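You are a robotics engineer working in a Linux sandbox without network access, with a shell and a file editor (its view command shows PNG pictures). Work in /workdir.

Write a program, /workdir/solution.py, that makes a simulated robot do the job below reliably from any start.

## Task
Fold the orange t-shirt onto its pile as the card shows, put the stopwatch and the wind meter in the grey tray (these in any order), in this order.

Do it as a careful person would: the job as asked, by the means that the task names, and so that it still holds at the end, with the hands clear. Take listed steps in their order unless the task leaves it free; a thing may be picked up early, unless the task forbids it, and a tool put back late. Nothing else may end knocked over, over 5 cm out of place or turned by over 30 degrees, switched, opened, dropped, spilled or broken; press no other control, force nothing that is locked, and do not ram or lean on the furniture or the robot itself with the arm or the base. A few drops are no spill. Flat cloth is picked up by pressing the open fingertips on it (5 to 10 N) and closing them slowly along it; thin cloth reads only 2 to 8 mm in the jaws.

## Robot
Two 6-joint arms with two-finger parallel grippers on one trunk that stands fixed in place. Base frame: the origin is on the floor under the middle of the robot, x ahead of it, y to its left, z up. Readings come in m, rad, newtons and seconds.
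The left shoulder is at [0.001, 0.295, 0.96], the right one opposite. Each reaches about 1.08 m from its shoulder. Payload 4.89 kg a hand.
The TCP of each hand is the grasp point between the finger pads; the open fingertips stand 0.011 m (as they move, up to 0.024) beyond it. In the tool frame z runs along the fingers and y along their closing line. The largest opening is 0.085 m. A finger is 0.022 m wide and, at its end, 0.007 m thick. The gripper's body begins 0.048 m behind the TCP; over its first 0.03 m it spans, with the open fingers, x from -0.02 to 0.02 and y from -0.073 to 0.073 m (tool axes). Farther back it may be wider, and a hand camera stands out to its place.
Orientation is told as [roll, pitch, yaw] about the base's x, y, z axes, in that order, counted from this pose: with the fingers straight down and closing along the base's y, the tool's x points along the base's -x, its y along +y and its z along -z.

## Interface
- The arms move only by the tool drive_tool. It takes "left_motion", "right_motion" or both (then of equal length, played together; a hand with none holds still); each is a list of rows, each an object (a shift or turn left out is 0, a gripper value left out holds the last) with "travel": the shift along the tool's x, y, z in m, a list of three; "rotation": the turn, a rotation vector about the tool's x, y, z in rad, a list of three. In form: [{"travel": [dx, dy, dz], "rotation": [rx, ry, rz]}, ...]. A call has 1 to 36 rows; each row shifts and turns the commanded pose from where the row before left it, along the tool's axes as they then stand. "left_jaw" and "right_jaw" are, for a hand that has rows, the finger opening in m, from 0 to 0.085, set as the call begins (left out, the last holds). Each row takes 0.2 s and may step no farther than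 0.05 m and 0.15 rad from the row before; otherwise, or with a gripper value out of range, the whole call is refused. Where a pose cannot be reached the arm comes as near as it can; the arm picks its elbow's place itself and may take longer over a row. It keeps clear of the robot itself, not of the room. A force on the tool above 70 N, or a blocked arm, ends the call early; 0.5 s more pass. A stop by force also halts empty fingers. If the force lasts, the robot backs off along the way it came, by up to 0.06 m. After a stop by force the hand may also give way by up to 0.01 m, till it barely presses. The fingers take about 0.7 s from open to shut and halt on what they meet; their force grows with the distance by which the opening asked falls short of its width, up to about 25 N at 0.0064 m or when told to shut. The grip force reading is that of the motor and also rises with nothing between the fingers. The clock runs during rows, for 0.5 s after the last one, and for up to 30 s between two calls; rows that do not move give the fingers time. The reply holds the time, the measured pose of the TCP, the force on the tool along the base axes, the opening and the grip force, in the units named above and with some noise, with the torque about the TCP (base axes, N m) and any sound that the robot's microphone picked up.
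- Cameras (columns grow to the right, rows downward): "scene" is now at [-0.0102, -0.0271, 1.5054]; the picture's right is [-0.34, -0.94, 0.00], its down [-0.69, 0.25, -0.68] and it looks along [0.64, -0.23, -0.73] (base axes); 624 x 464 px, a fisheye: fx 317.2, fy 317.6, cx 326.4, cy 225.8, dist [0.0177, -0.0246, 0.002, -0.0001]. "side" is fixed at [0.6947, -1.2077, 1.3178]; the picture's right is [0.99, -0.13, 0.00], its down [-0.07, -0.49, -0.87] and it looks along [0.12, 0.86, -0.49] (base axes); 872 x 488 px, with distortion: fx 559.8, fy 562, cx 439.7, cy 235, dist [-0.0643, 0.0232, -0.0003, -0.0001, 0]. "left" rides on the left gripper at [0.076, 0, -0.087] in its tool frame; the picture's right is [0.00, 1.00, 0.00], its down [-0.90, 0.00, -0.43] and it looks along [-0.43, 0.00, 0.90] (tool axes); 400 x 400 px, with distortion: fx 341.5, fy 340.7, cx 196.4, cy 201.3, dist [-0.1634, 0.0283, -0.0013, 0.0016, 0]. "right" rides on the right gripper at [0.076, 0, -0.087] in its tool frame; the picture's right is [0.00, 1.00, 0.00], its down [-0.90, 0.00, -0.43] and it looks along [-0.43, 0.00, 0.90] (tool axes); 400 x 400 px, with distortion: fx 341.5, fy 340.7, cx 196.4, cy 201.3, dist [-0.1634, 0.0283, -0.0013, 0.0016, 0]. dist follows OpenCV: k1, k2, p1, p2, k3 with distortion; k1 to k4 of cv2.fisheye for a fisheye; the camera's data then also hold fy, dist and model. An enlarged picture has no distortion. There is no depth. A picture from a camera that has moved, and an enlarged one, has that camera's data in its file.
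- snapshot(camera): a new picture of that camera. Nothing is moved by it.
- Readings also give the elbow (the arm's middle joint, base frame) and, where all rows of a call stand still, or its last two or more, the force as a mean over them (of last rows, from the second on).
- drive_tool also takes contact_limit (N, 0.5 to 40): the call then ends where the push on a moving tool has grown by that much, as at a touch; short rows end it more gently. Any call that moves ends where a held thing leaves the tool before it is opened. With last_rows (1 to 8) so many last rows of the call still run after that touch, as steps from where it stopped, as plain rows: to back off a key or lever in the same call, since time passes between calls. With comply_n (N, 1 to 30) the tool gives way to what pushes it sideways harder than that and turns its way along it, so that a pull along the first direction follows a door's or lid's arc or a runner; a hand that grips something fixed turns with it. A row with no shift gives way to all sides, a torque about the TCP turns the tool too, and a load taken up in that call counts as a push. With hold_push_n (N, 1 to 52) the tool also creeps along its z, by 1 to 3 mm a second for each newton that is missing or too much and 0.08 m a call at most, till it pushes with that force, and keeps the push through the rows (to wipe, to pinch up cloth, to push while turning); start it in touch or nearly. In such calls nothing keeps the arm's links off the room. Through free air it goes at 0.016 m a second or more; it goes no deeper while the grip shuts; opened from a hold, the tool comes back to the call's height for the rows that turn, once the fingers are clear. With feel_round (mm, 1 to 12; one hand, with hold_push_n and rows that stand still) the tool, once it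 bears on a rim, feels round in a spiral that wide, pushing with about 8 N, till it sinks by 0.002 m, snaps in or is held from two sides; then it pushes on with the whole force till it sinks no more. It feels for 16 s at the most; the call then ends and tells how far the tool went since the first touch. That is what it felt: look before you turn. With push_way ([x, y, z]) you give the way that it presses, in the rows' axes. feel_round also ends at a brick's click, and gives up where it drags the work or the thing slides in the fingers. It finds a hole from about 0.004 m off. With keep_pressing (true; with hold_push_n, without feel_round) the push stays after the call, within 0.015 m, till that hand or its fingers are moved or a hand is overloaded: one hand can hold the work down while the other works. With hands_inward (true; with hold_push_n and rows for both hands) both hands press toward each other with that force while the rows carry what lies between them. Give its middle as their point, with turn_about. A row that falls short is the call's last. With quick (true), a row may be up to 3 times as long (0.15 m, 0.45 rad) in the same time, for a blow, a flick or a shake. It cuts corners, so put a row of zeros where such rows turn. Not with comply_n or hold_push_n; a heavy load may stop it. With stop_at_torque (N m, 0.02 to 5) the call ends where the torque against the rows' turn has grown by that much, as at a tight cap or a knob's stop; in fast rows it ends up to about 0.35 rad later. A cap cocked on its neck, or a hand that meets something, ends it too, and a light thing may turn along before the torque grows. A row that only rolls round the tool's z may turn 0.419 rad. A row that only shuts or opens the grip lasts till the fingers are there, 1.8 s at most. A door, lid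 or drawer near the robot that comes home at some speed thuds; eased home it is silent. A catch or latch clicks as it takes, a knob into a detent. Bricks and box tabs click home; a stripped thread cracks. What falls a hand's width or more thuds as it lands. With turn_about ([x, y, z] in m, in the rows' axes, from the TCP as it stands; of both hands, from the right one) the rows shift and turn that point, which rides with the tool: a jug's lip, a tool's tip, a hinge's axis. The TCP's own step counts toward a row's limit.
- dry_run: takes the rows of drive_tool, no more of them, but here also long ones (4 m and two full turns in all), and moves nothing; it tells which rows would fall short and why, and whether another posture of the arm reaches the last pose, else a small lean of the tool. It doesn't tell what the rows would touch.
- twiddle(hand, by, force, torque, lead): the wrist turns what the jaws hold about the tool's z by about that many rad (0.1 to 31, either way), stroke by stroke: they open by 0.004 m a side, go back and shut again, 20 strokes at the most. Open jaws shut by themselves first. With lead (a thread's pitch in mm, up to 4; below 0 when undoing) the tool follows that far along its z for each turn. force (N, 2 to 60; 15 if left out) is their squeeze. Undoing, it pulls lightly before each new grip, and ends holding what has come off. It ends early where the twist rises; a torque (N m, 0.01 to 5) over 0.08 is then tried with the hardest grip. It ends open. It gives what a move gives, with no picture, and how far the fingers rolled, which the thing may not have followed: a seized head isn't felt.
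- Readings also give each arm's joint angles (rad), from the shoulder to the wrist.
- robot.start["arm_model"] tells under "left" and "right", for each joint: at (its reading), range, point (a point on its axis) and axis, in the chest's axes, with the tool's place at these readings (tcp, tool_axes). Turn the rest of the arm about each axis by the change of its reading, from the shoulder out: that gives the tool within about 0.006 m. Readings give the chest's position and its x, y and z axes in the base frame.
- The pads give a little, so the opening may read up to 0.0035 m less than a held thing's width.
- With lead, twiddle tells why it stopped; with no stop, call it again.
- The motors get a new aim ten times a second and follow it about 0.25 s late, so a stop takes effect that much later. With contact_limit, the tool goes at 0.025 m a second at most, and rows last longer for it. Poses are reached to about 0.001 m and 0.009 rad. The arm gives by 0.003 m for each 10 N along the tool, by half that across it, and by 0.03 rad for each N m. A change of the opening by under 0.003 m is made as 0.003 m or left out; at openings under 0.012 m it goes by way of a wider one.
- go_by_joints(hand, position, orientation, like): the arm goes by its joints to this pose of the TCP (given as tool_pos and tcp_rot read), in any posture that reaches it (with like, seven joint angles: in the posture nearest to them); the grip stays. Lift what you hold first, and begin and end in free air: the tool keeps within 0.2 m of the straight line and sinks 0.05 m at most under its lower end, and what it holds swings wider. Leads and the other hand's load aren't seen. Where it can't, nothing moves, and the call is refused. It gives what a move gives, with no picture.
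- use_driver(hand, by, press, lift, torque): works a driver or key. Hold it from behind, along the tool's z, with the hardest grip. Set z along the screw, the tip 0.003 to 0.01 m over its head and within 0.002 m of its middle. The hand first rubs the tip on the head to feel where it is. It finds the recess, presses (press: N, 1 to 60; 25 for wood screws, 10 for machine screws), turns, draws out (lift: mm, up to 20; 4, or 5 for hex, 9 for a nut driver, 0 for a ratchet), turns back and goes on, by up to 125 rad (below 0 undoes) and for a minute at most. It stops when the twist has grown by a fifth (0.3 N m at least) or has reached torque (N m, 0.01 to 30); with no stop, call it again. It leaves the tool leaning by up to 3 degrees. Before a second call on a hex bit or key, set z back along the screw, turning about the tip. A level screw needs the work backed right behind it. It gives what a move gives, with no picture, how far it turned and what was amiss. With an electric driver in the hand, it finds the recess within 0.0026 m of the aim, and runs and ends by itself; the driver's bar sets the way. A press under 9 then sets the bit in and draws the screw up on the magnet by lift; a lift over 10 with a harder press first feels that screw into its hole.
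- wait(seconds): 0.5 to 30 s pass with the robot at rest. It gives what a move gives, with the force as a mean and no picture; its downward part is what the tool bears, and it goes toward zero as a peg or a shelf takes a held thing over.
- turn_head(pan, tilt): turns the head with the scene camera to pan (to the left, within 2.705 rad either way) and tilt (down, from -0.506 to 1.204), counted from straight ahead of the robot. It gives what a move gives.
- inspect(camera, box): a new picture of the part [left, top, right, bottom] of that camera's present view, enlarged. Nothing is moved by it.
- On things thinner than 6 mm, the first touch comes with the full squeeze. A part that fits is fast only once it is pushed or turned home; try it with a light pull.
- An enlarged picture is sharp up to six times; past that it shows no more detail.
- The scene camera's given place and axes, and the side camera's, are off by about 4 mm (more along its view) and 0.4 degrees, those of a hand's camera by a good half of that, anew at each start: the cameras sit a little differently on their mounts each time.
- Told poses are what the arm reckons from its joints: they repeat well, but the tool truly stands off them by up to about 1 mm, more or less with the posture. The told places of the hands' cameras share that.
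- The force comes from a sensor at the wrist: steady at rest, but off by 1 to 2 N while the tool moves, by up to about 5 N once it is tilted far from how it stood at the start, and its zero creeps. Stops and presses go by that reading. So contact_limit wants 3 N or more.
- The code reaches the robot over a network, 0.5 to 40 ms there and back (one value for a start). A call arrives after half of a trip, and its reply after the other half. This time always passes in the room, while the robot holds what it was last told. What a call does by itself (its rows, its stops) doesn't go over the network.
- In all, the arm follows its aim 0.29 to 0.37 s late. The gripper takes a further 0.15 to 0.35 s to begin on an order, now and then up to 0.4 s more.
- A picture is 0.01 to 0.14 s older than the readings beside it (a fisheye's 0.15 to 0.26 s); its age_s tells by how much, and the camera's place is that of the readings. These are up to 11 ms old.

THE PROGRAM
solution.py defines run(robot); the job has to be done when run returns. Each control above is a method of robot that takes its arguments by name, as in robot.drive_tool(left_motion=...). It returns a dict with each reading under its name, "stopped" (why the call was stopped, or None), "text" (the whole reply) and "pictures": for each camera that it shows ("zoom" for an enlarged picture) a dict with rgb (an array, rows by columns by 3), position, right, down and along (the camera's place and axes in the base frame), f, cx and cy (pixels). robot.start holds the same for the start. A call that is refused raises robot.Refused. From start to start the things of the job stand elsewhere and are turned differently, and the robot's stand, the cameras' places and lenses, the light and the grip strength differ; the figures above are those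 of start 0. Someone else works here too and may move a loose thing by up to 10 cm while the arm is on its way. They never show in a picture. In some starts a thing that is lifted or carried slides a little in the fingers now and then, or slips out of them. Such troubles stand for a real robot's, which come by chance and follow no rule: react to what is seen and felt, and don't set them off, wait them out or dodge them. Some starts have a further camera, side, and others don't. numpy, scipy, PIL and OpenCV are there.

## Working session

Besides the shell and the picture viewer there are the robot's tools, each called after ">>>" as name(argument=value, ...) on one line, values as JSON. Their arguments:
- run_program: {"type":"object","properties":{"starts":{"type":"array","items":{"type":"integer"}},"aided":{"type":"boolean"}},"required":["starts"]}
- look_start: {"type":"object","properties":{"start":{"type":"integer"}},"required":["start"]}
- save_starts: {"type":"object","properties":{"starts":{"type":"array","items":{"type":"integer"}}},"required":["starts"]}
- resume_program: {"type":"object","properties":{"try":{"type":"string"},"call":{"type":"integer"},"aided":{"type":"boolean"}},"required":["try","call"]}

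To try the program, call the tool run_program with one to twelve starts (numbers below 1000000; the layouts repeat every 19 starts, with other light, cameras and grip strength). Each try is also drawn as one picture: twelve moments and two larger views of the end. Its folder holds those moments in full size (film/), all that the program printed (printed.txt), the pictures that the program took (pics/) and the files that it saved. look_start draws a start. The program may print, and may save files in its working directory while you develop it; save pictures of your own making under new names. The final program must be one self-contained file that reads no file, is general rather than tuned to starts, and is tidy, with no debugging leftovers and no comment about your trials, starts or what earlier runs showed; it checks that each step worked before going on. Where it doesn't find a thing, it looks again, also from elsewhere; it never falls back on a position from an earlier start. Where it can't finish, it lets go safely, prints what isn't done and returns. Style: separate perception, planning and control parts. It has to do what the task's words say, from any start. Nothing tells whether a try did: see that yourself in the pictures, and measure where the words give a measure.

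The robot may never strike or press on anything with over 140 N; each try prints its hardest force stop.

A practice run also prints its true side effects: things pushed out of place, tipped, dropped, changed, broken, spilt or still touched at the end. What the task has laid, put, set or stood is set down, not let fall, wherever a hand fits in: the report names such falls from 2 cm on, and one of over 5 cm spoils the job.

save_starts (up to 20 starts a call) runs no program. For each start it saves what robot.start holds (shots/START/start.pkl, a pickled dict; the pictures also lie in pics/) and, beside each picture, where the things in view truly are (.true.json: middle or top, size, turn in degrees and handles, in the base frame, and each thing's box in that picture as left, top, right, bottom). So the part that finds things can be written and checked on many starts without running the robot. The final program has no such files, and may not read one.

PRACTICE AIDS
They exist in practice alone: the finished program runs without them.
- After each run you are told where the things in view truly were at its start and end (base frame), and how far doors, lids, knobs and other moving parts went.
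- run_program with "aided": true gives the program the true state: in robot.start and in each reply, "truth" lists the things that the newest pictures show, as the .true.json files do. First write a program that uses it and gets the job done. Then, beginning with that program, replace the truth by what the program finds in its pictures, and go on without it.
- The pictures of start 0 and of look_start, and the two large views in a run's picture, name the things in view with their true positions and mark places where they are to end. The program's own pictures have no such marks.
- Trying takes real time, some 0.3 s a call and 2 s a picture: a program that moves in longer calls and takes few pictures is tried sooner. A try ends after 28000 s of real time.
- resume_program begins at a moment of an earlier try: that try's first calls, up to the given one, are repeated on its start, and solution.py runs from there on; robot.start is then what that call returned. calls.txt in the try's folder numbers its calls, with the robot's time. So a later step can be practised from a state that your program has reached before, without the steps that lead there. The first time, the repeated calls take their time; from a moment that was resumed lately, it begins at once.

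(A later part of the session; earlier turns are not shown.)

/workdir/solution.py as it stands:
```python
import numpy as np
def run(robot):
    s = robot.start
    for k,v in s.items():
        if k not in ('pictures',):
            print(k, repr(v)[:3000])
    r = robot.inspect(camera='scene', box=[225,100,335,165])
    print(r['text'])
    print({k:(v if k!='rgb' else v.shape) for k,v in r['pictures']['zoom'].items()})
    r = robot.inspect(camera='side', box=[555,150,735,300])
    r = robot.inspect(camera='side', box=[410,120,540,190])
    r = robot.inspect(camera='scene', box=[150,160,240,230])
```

View /workdir/pics/s_a.png

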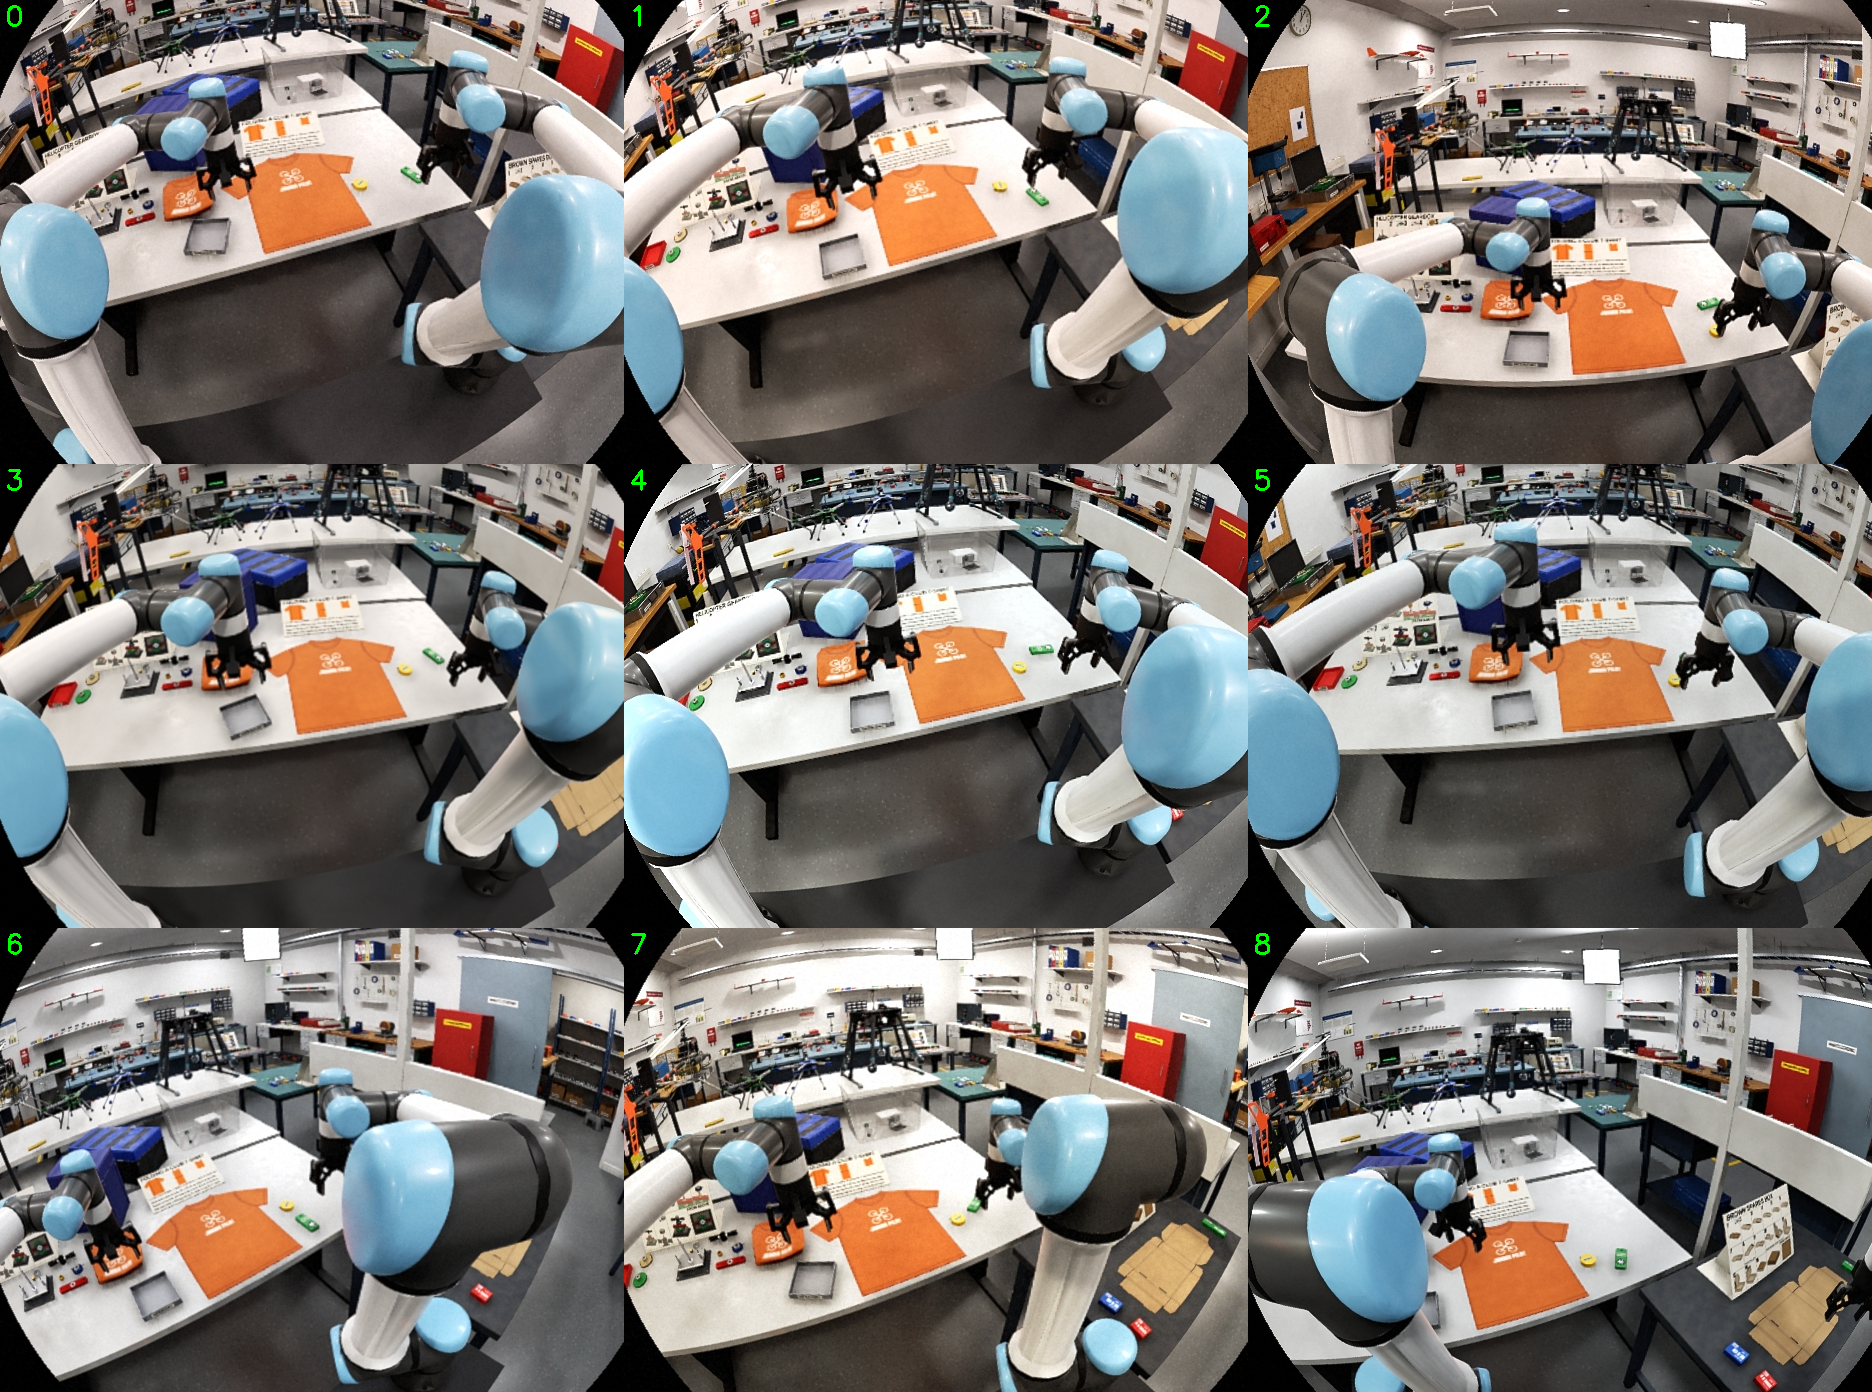

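View /workdir/pics/s_b.png

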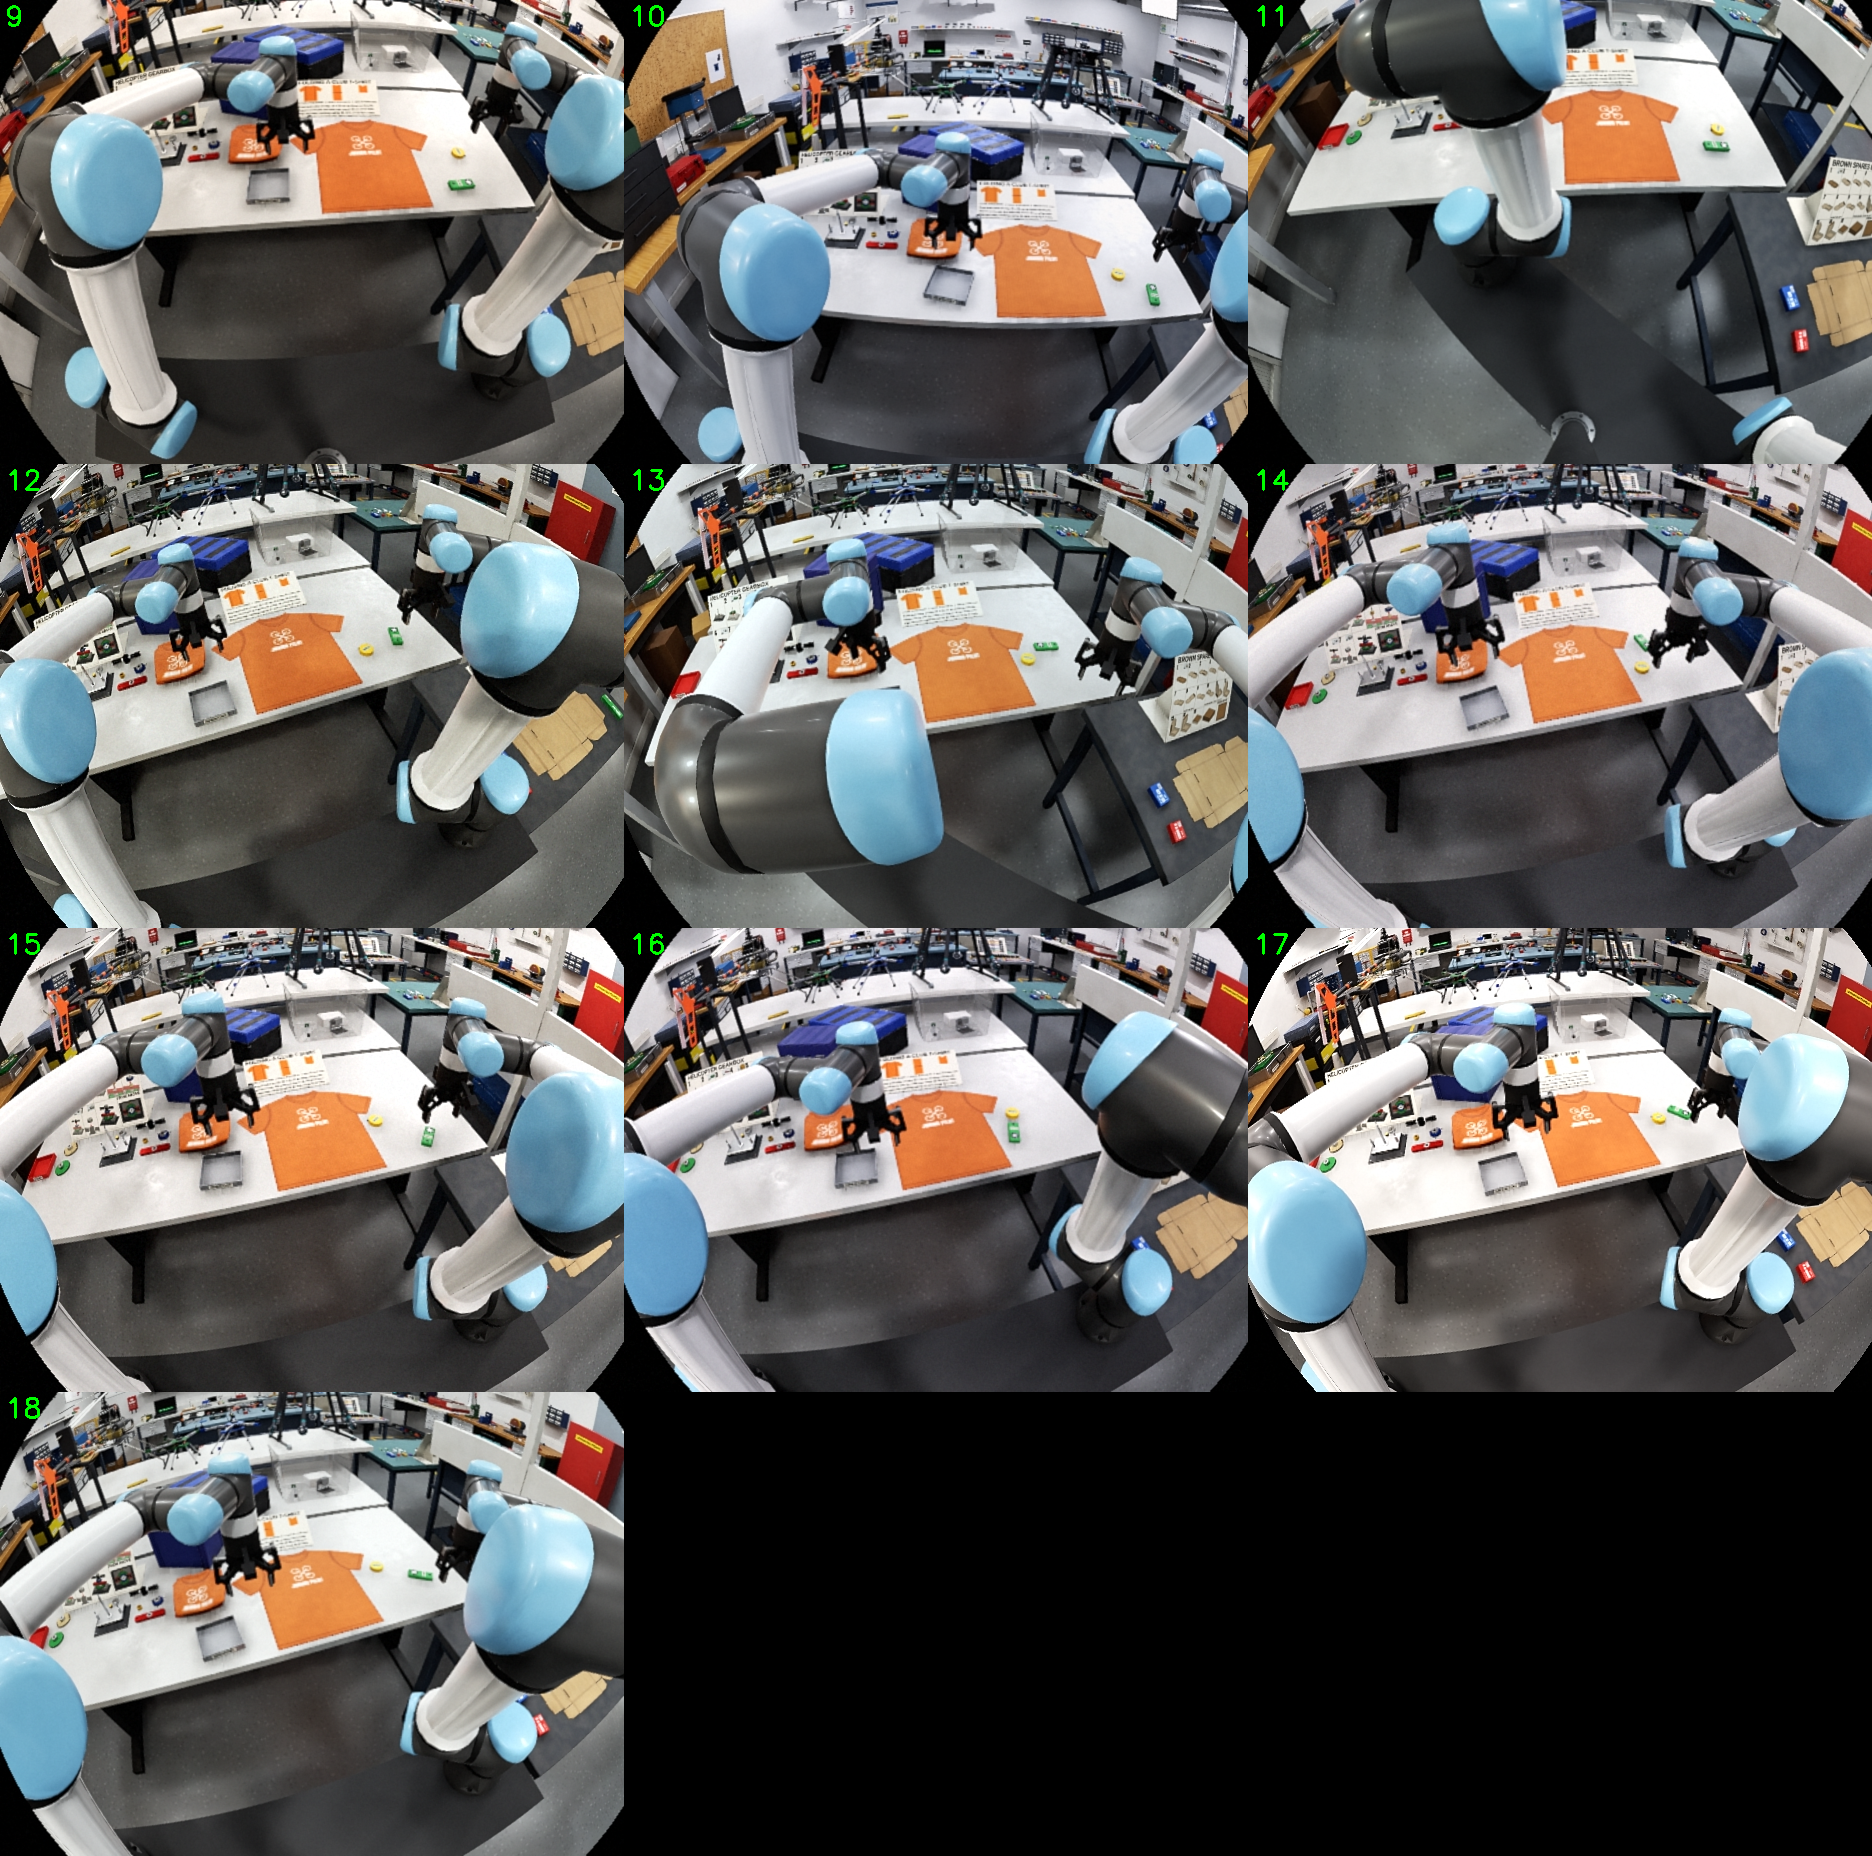

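View /workdir/pics/s_c.png

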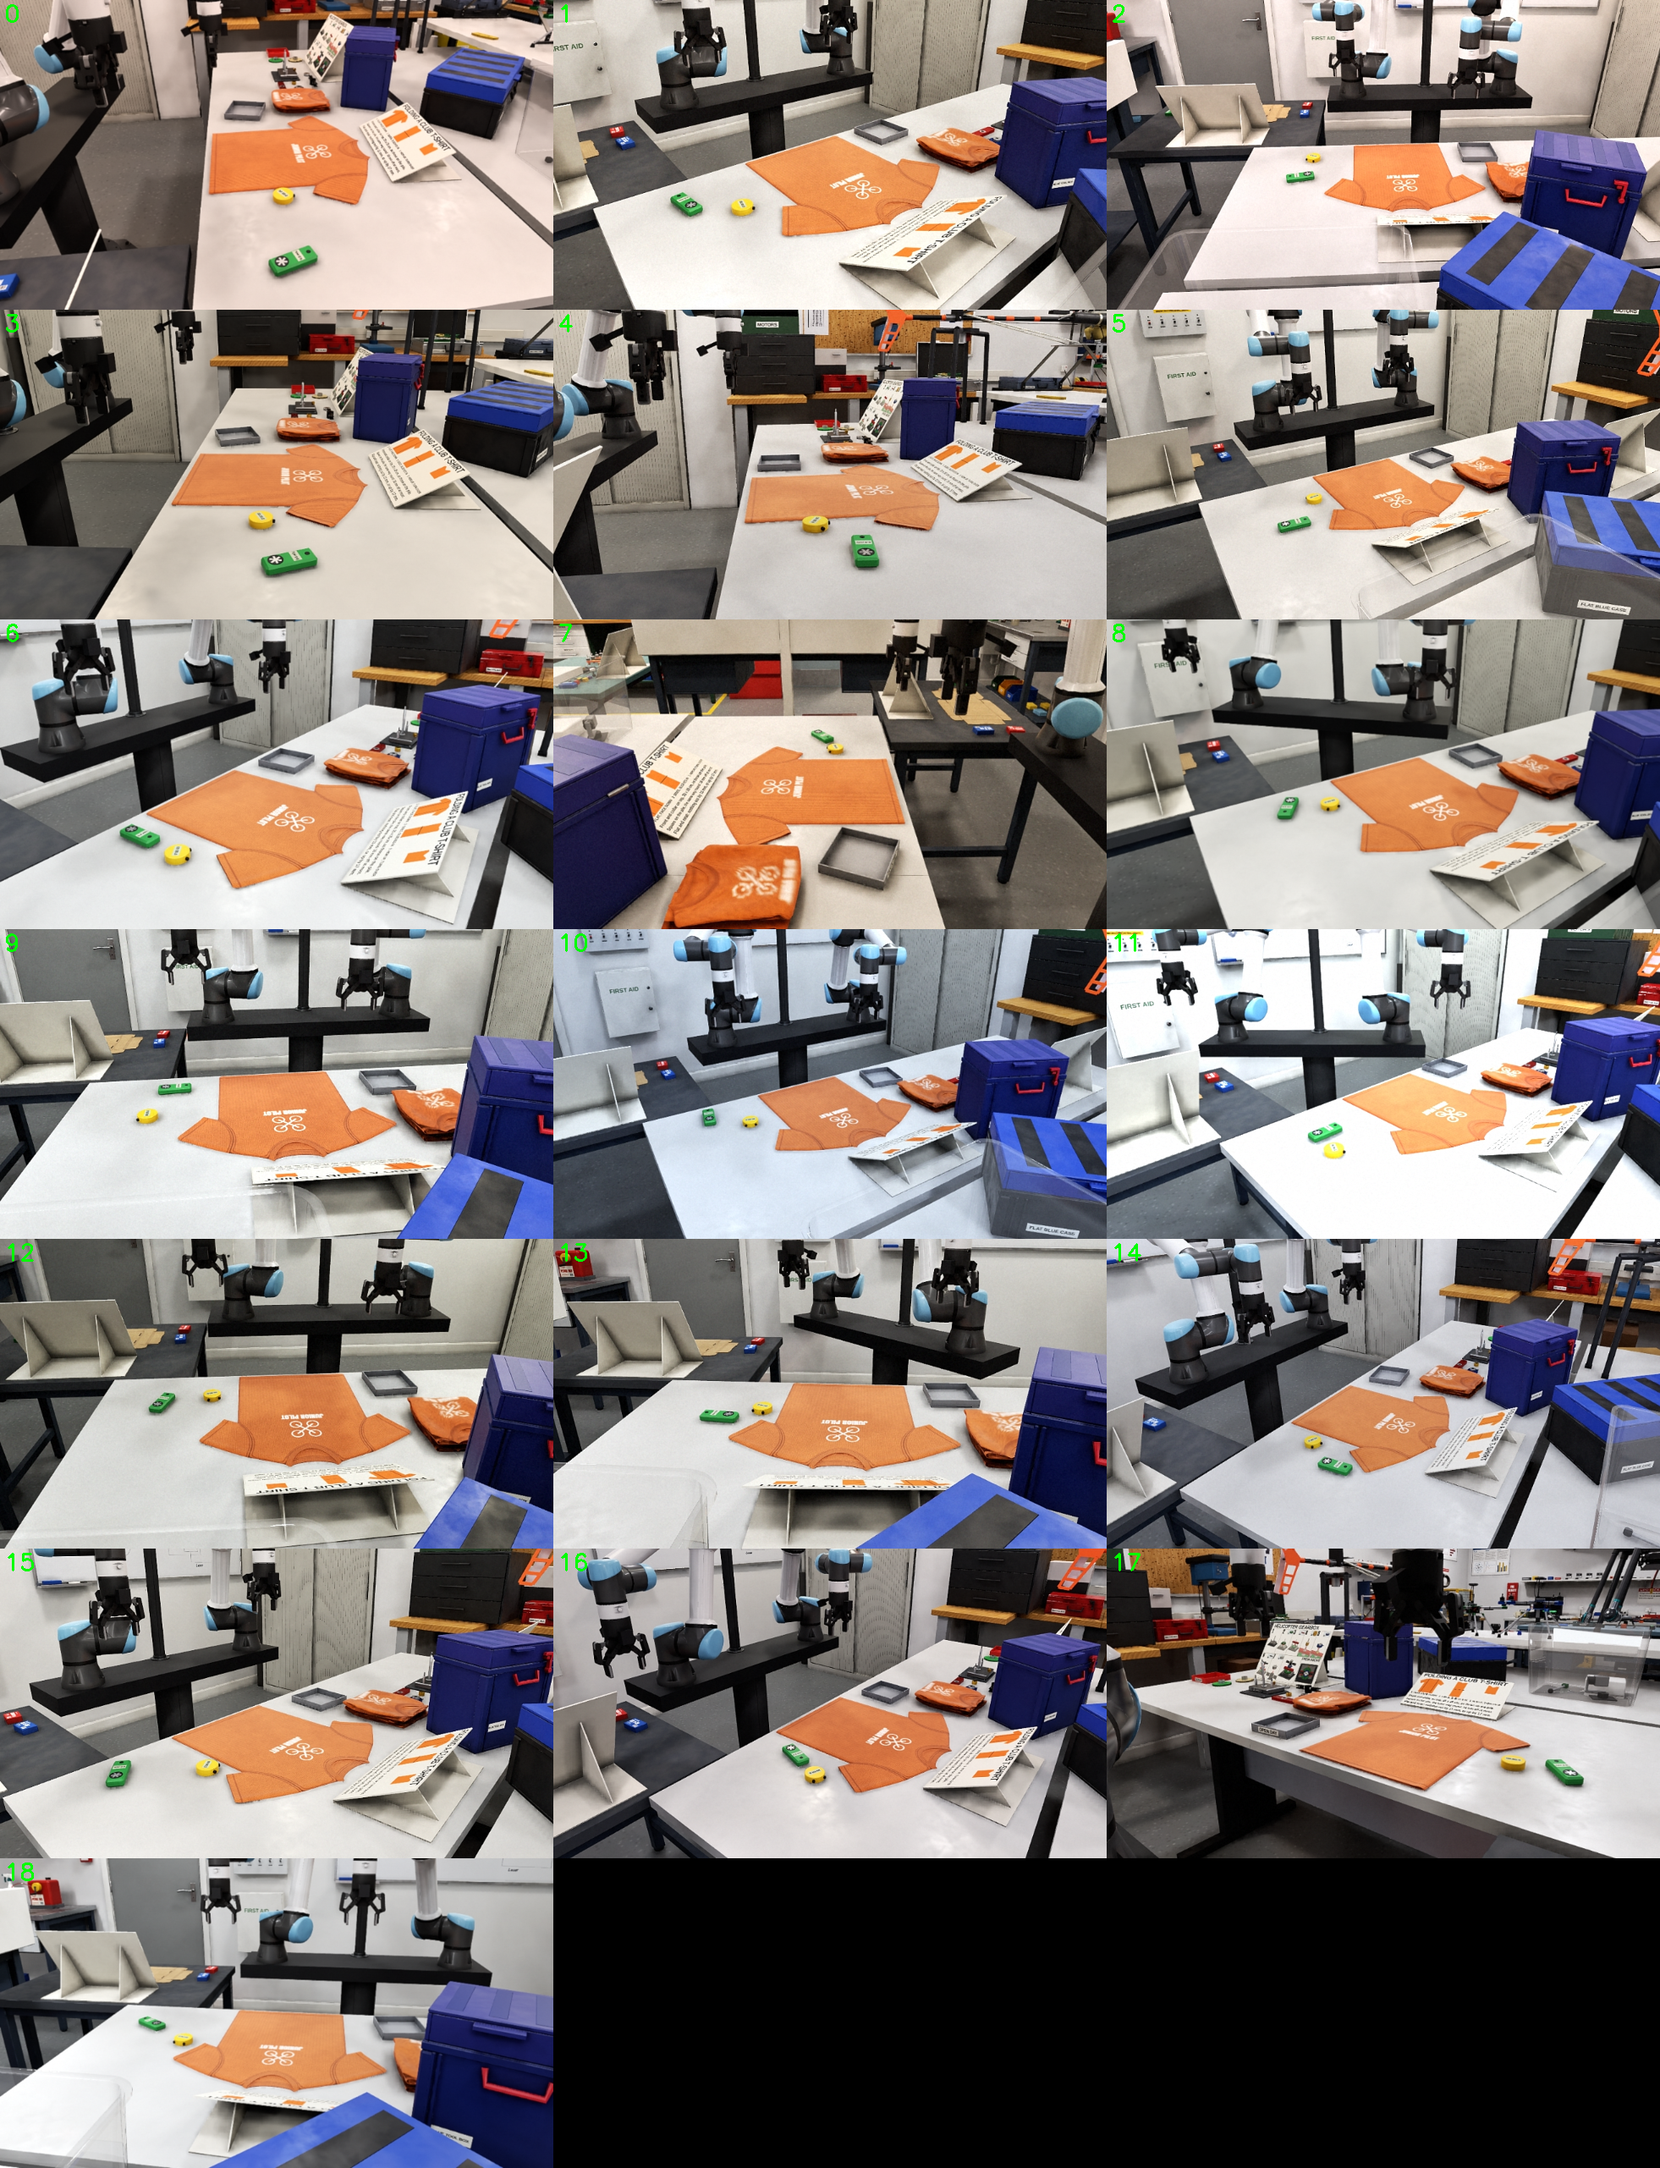

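```bash
cd /workdir; which gcc g++ cc clang tcc rustc go; pip list 2>/dev/null; lscpu | head -20
cat > rect.py <<'EOF'
import pickle,numpy as np,cv2,json,sys
def project(p,P):
    d=P-np.asarray(p['position'])
    x=d@np.asarray(p['right']);y=d@np.asarray(p['down']);z=d@np.asarray(p['along'])
    z=np.maximum(z,1e-3);a=x/z;b=y/z
    k=p.get('dist')
    if k is not None:
        if p.get('model')=='fisheye':
            r=np.hypot(a,b)+1e-9;t=np.arctan(r);s=t*(1+k[0]*t**2+k[1]*t**4+k[2]*t**6+k[3]*t**8)/r;a=a*s;b=b*s
        else:
            r2=a*a+b*b;s=1+k[0]*r2+k[1]*r2**2+k[4]*r2**3
            a,b=a*s+2*k[2]*a*b+k[3]*(r2+2*a*a),b*s+k[2]*(r2+2*b*b)+2*k[3]*a*b
    return p['f']*a+p['cx'],p.get('fy',p['f'])*b+p['cy']
def top(p,x0,x1,y0,y1,z=0.742,res=0.001):
    X,Y=np.meshgrid(np.arange(x1,x0,-res),np.arange(y1,y0,-res),indexing='ij')
    u,v=project(p,np.stack([X,Y,X*0+z],-1))
    im=cv2.remap(p['rgb'],u.astype('f4'),v.astype('f4'),cv2.INTER_LINEAR)[...,::-1].copy()
    for x in np.arange(np.ceil(x0*10)/10,x1,0.1):
        r=int((x1-x)/res);im[r]=im[r]//2;cv2.putText(im,'%.1f'%x,(0,r),0,0.5,(255,0,0),1)
    for y in np.arange(np.ceil(y0*10)/10,y1,0.1):
        c=int((y1-y)/res);im[:,c]=im[:,c]//2;cv2.putText(im,'%.1f'%y,(c,12),0,0.5,(255,0,0),1)
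    return im
def load(f):
    p=json.load(open(f+'.json'));p['rgb']=cv2.imread(f+'.png')[...,::-1].copy();return p
if __name__=='__main__':
    st=pickle.load(open('shots/3/start.pkl','rb'))
    st2=pickle.load(open('shots/14/start.pkl','rb'))
    cv2.imwrite('pics/top.png',np.vstack([top(st['pictures']['side'],0.5,1.35,-0.95,0.5),top(st2['pictures']['scene'],0.5,1.35,-0.95,0.5)]))
EOF
python3 rect.py
```

```text
which: no gcc in (/usr/local/sbin:/usr/local/bin:/usr/sbin:/usr/bin:/sbin:/bin)
which: no g++ in (/usr/local/sbin:/usr/local/bin:/usr/sbin:/usr/bin:/sbin:/bin)
which: no cc in (/usr/local/sbin:/usr/local/bin:/usr/sbin:/usr/bin:/sbin:/bin)
which: no clang in (/usr/local/sbin:/usr/local/bin:/usr/sbin:/usr/bin:/sbin:/bin)
which: no tcc in (/usr/local/sbin:/usr/local/bin:/usr/sbin:/usr/bin:/sbin:/bin)
which: no rustc in (/usr/local/sbin:/usr/local/bin:/usr/sbin:/usr/bin:/sbin:/bin)
which: no go in (/usr/local/sbin:/usr/local/bin:/usr/sbin:/usr/bin:/sbin:/bin)
bash: lscpu: command not found
```

View /workdir/pics/top.png

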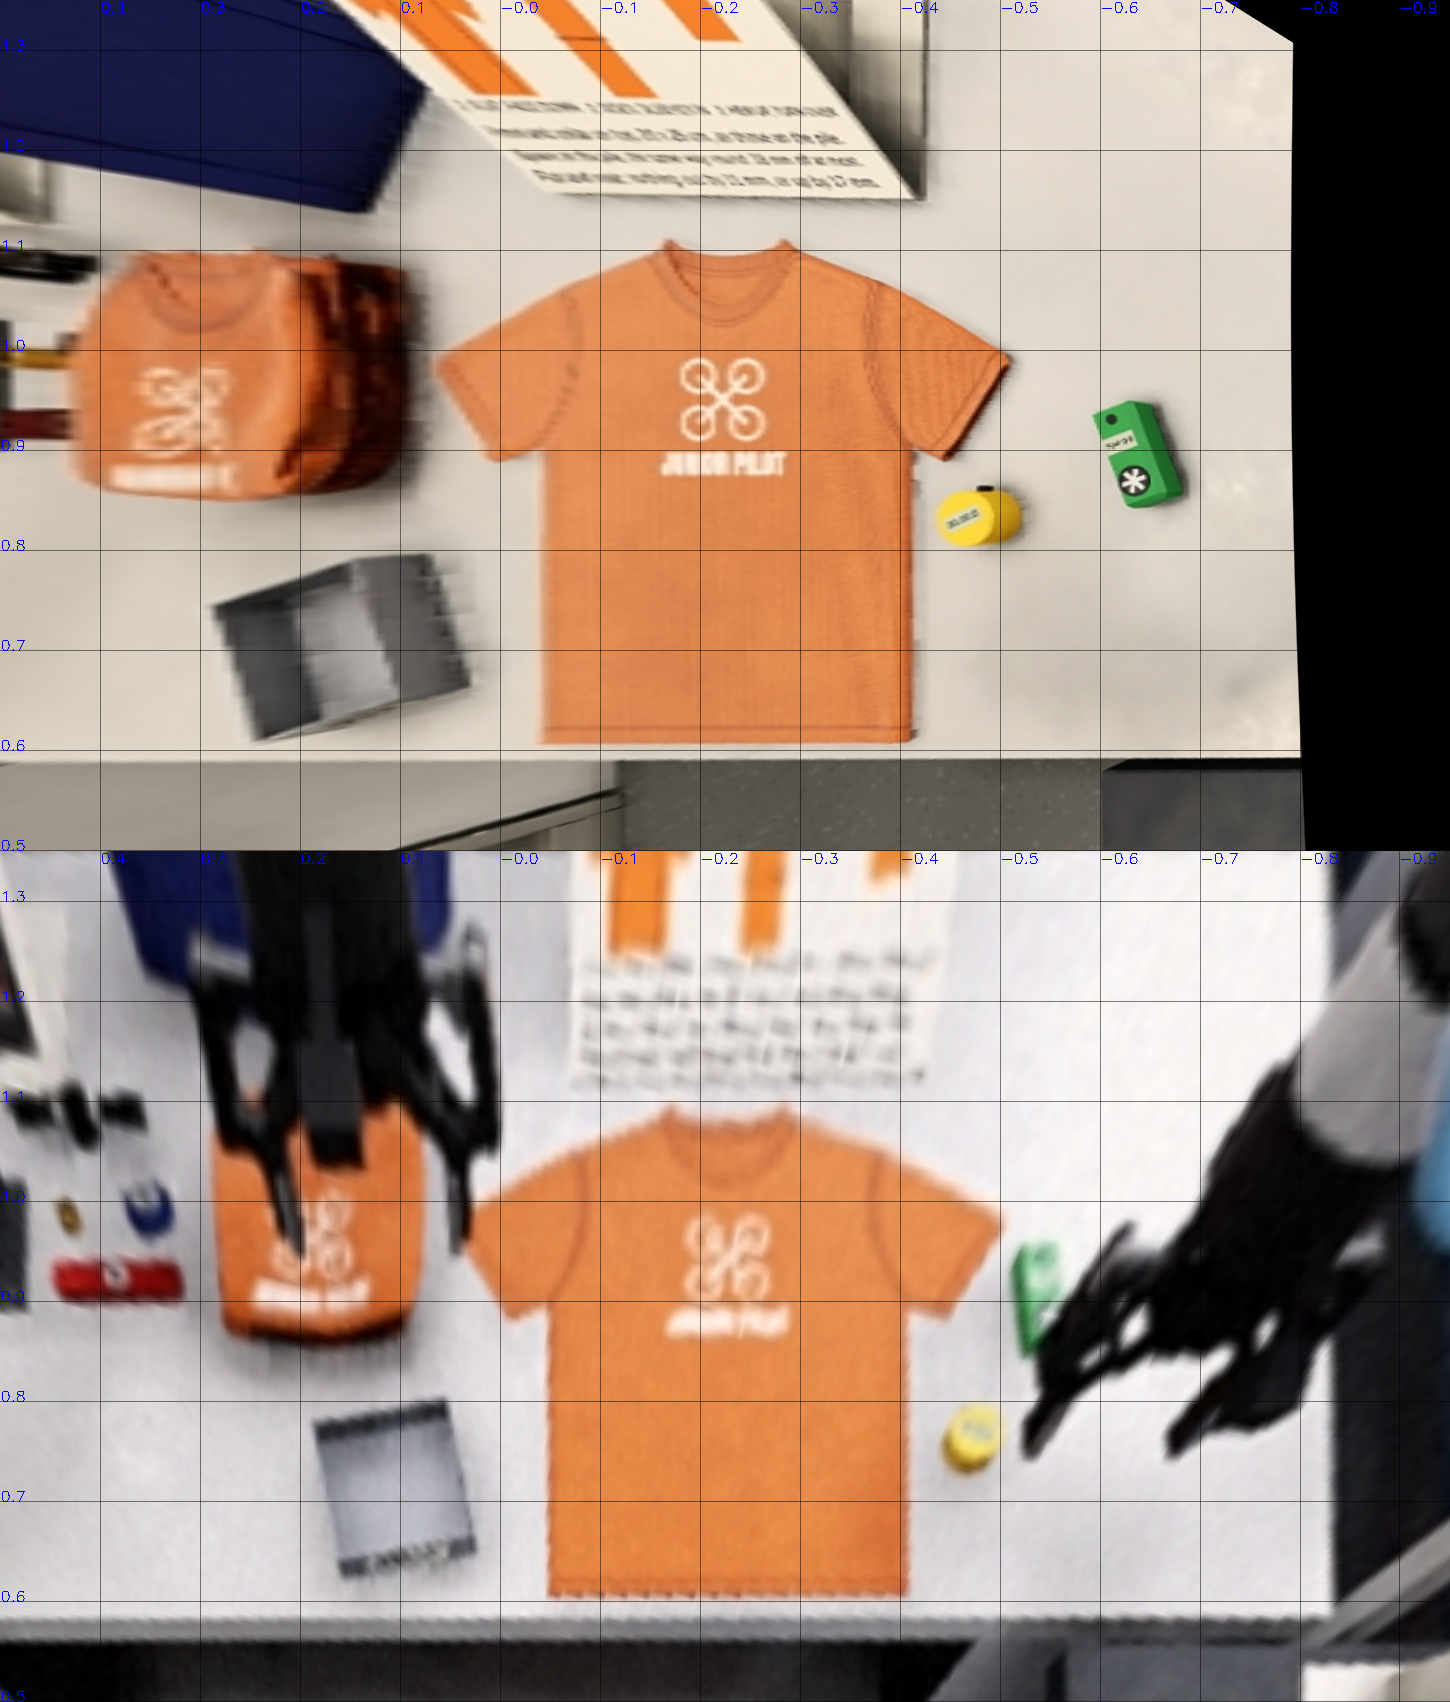

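```bash
cd /workdir; mkdir -p exp; cat > lib.py <<'EOF'
import numpy as np, time
from scipy.spatial.transform import Rotation as Rot
R0=np.diag([-1.,1.,-1.])
def rpy(r,p,y): return Rot.from_euler('xyz',[r,p,y]).as_matrix()@R0
def ori(yaw=0.,tilt=0.,toward=0.):
    """yaw about z; fingers lean by tilt toward the heading `toward` (degrees)"""
    t=np.radians(toward); ax=np.array([np.sin(t),-np.cos(t),0.])
    return Rot.from_rotvec(ax*np.radians(tilt)).as_matrix()@rpy(0,0,np.radians(yaw))
class Bot:
    def __init__(s,robot):
        s.r=robot; s.last=robot.start; s.t0=time.time()
    def pose(s,h):
        return np.array(s.last[h+'_tool_pos'],float), rpy(*s.last[h+'_tcp_rot'])
    def show(s,tag,hands=('left','right')):
        l=s.last
        print('%s t=%.1f real=%.0f stop=%s'%(tag,l['time_s'],time.time()-s.t0,l['stopped']),*['| %s p%s r%s F%s op %.4f g %.0f'%(h[0],l[h+'_tool_pos'],l[h+'_tcp_rot'],l[h+'_force'],l[h+'_opening'],l[h+'_grasp_force']) for h in hands],flush=True)
    def rows(s,h,poses):
        p,R=s.pose(h); out=[]
        for q,Q in poses:
            out.append({'travel':(R.T@(q-p)).tolist(),'rotation':Rot.from_matrix(R.T@Q).as_rotvec().tolist()}); p,R=q,Q
        return out
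    def drive(s,tag,paths,jaw={},**kw):
        a={h+'_motion':s.rows(h,P) for h,P in paths.items()}
        a.update({h+'_jaw':v for h,v in jaw.items()})
        s.last=s.r.drive_tool(**a,**kw); s.show(tag,list(paths)); return s.last
    def move(s,tag,way,step=0.045,turn=0.14,jaw={},hold=0,**kw):
        """way: hand -> list of (pos,R or None), same count"""
        cur={h:s.pose(h) for h in way}; P={h:[] for h in way}
        for i in range(len(next(iter(way.values())))):
            tg={h:(np.array(way[h][i][0],float),cur[h][1] if way[h][i][1] is None else way[h][i][1]) for h in way}
            rv={h:Rot.from_matrix(cur[h][1].T@tg[h][1]).as_rotvec() for h in way}
            n=max(1,max(int(np.ceil(max(np.linalg.norm(tg[h][0]-cur[h][0])/step,np.linalg.norm(rv[h])/turn))) for h in way))
            for h in way:
                for k in range(1,n+1):
                    P[h].append((cur[h][0]+(tg[h][0]-cur[h][0])*k/n,cur[h][1]@Rot.from_rotvec(rv[h]*k/n).as_matrix()))
            cur=tg
        for h in way: P[h]+=[P[h][-1]]*hold
        N=len(next(iter(P.values())))
        for i in range(0,N,36):
            s.drive(tag,{h:P[h][i:i+36] for h in way},jaw if i==0 else {},**kw)
            if s.last['stopped']: break
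        return s.last
    def still(s,tag,hands,n,jaw={},**kw):
        a={h+'_motion':[{'travel':[0,0,0],'rotation':[0,0,0]}]*n for h in hands}
        a.update({h+'_jaw':v for h,v in jaw.items()})
        s.last=s.r.drive_tool(**a,**kw); s.show(tag,hands); return s.last
    def snap(s,c): return s.r.snapshot(camera=c)
    def zoom(s,cam,P,w):
        p=s.cams[cam]; d=np.array(P)-p['position']
        z=d@p['along']; u=p['f']*(d@p['right'])/z+p['cx']; v=p['f']*(d@p['down'])/z+p['cy']; r=p['f']*w/z/2
        H,W=p['rgb'].shape[:2]
        return s.r.inspect(camera=cam,box=[int(max(0,u-r)),int(max(0,v-r*H/W)),int(min(W,u+r)),int(min(H,v+r*H/W))])
EOF
cat > exp/e1.py <<'EOF'
def run(robot):
    b=Bot(robot); b.cams=robot.start['pictures']
    b.move('go',{'right':[([0.66,-0.33,0.79],ori(0))]},jaw={'right':0.05})
    print(b.last['text']); print(list(b.last['pictures']))
    b.move('touch',{'right':[([0.66,-0.33,0.745],None)]},contact_limit=5)
    print(b.last['text'])
    b.still('pinch',['right'],8,jaw={'right':0.0},hold_push_n=7)
    print(b.last['text'])
    b.zoom('side',[0.66,-0.33,0.76],0.3); b.snap('right')
    b.move('lift',{'right':[([0.66,-0.33,0.86],None)]},step=0.02)
    b.zoom('side',[0.75,-0.3,0.78],0.7); b.snap('scene')
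    b.move('lift',{'right':[([0.70,-0.33,1.0],None)]},step=0.03)
    b.snap('side'); b.snap('scene')
    b.move('low',{'right':[([0.66,-0.33,0.78],None)]},step=0.03)
    b.still('open',['right'],4,jaw={'right':0.05})
    b.move('up',{'right':[([0.6,-0.33,0.95],None)]})
    b.snap('side'); b.snap('scene')
EOF
cat lib.py exp/e1.py > solution.py
```

```text
(no output)
```

>>> run_program(starts=[3], aided=true)

```text
start 3: the program ran to its end; ended at 21 s after 16 calls; force stops 0; side effects: none; picture: runs/003_start3/film.png
truly, at the start (base frame, m): orange t-shirt middle [0.869, -0.23, 0.742], its own corners (two of the hem, then the upper outer ends) [[0.609, -0.047, 0.742], [0.609, -0.412, 0.743], [0.996, -0.504, 0.743], [0.996, 0.045, 0.743]], the middle of its top edge [1.093, -0.23, 0.742], 100% lying open; stopwatch middle [0.833, -0.492, 0.749], turned -64.0 degrees; grey tray top [0.709, 0.115, 0.744], turned -72.0 degrees; wind meter middle [0.894, -0.649, 0.749], turned 110.0 degrees; open day tray middle [0.709, 0.115, 0.752], turned -72.0 degrees
truly, at the end (base frame, m): orange t-shirt middle [0.804, -0.272, 0.749], its own corners (two of the hem, then the upper outer ends) [[0.619, -0.311, 0.742], [0.629, -0.303, 0.753], [0.891, -0.498, 0.742], [0.863, -0.013, 0.741]], the middle of its top edge [1.014, -0.261, 0.742], 64% lying open; stopwatch middle [0.833, -0.492, 0.749], turned -64.0 degrees; grey tray top [0.709, 0.115, 0.744], turned -72.0 degrees; wind meter middle [0.894, -0.649, 0.749], turned 110.0 degrees; open day tray middle [0.709, 0.115, 0.752], turned -72.0 degrees
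_tool_pos: [0.5559, 0.071, 1.0322]
left_tcp_rot: [0.0, 0.0, 0.0]
left_force: [-0.3, -0.5, 0.4]
left_ft_torque: [0.1, -0.02, 0.0]
left_opening: 0.0852
left_grasp_force: 0.0
left_joint angles: [0.391, 0.265, 0.0, 1.553, 1.819, 1.571, 0.391]
left_elbow: [0.1601, 0.371, 1.37]
right_tool_pos: [0.6602, -0.3298, 0.764]
right_tcp_rot: [0.0, -0.002, 0.0]
right_force: [-0.1, 0.0, 2.5]
right_ft_torque: [0.02, 0.03, 0.01]
right_opening: 0.0504
right_grasp_force: 0.4
right_joint angles: [-0.073, 0.609, 0.0, 1.845, 2.456, 1.571, -0.075]
right_elbow: [0.3029, -0.431, 1.309]
right joints allow a turn about the tool's z of: [3.142, -2.967]
chest position: [-0.0001, 0.0001, 0.96]
chest axes: [[1.0, 0.0, 0.0], [0.0, 1.0, 0.0], [0.0, 0.0, 1.0]]
head pan, tilt: [-0.202, 0.752]
stopped in row 1 (right hand): the force on the tool changed by as much as was asked; the commanded pose now lies on the row's line, as far along as the tool got
pinch t=11.2 real=87 stop=None | r p[0.6606, -0.3301, 0.767] r[0.0, -0.005, 0.0] F[0.2, 0.2, 6.5] op 0.0064 g 19
time_s: 11.2
left_tool_pos: [0.5558, 0.071, 1.0323]
left_tcp_rot: [0.0, 0.0, 0.0]
left_force: [0.0, -0.3, 0.3]
left_mean force: [-0.32, -0.5, 0.33]
left_ft_torque: [0.07, 0.02, 0.0]
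left_opening: 0.0852
left_grasp_force: 0.1
left_joint angles: [0.391, 0.265, 0.0, 1.553, 1.819, 1.571, 0.391]
left_elbow: [0.1601, 0.371, 1.37]
right_tool_pos: [0.6606, -0.3301, 0.767]
right_tcp_rot: [0.0, -0.005, 0.0]
right_force: [0.2, 0.2, 6.5]
right_mean force: [0.22, 0.21, 6.6]
right_ft_torque: [-0.07, -0.06, 0.02]
right_opening: 0.0064
right_grasp_force: 19.2
right_joint angles: [-0.075, 0.602, 0.0, 1.847, 2.454, 1.571, -0.075]
right_elbow: [0.3009, -0.4308, 1.3099]
right joints allow a turn about the tool's z of: [3.142, -2.967]
chest position: [-0.0002, 0.0002, 0.96]
chest axes: [[1.0, 0.0, 0.0001], [0.0, 1.0, -0.0001], [-0.0001, 0.0001, 1.0]]
head pan, tilt: [-0.202, 0.752]
lift t=12.9 real=109 stop=None | r p[0.6601, -0.3301, 0.8559] r[0.002, -0.003, 0.002] F[0.6, 0.5, -0.8] op 0.0064 g 20
lift t=14.7 real=129 stop=None | r p[0.7005, -0.3302, 1.0002] r[0.0, -0.001, 0.002] F[0.1, 0.8, -0.7] op 0.0064 g 20
low t=17.1 real=161 stop=None | r p[0.6595, -0.3296, 0.7808] r[0.002, -0.001, 0.002] F[0.6, -0.1, 1.9] op 0.0064 g 19
open t=19.1 real=177 stop=None | r p[0.6596, -0.33, 0.7807] r[0.002, -0.003, 0.002] F[0.5, 0.1, 0.8] op 0.0504 g 0
up t=20.7 real=187 stop=None | r p[0.6001, -0.3295, 0.9503] r[0.002, -0.005, 0.002] F[0.5, 0.6, 0.7] op 0.0504 g 0
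```

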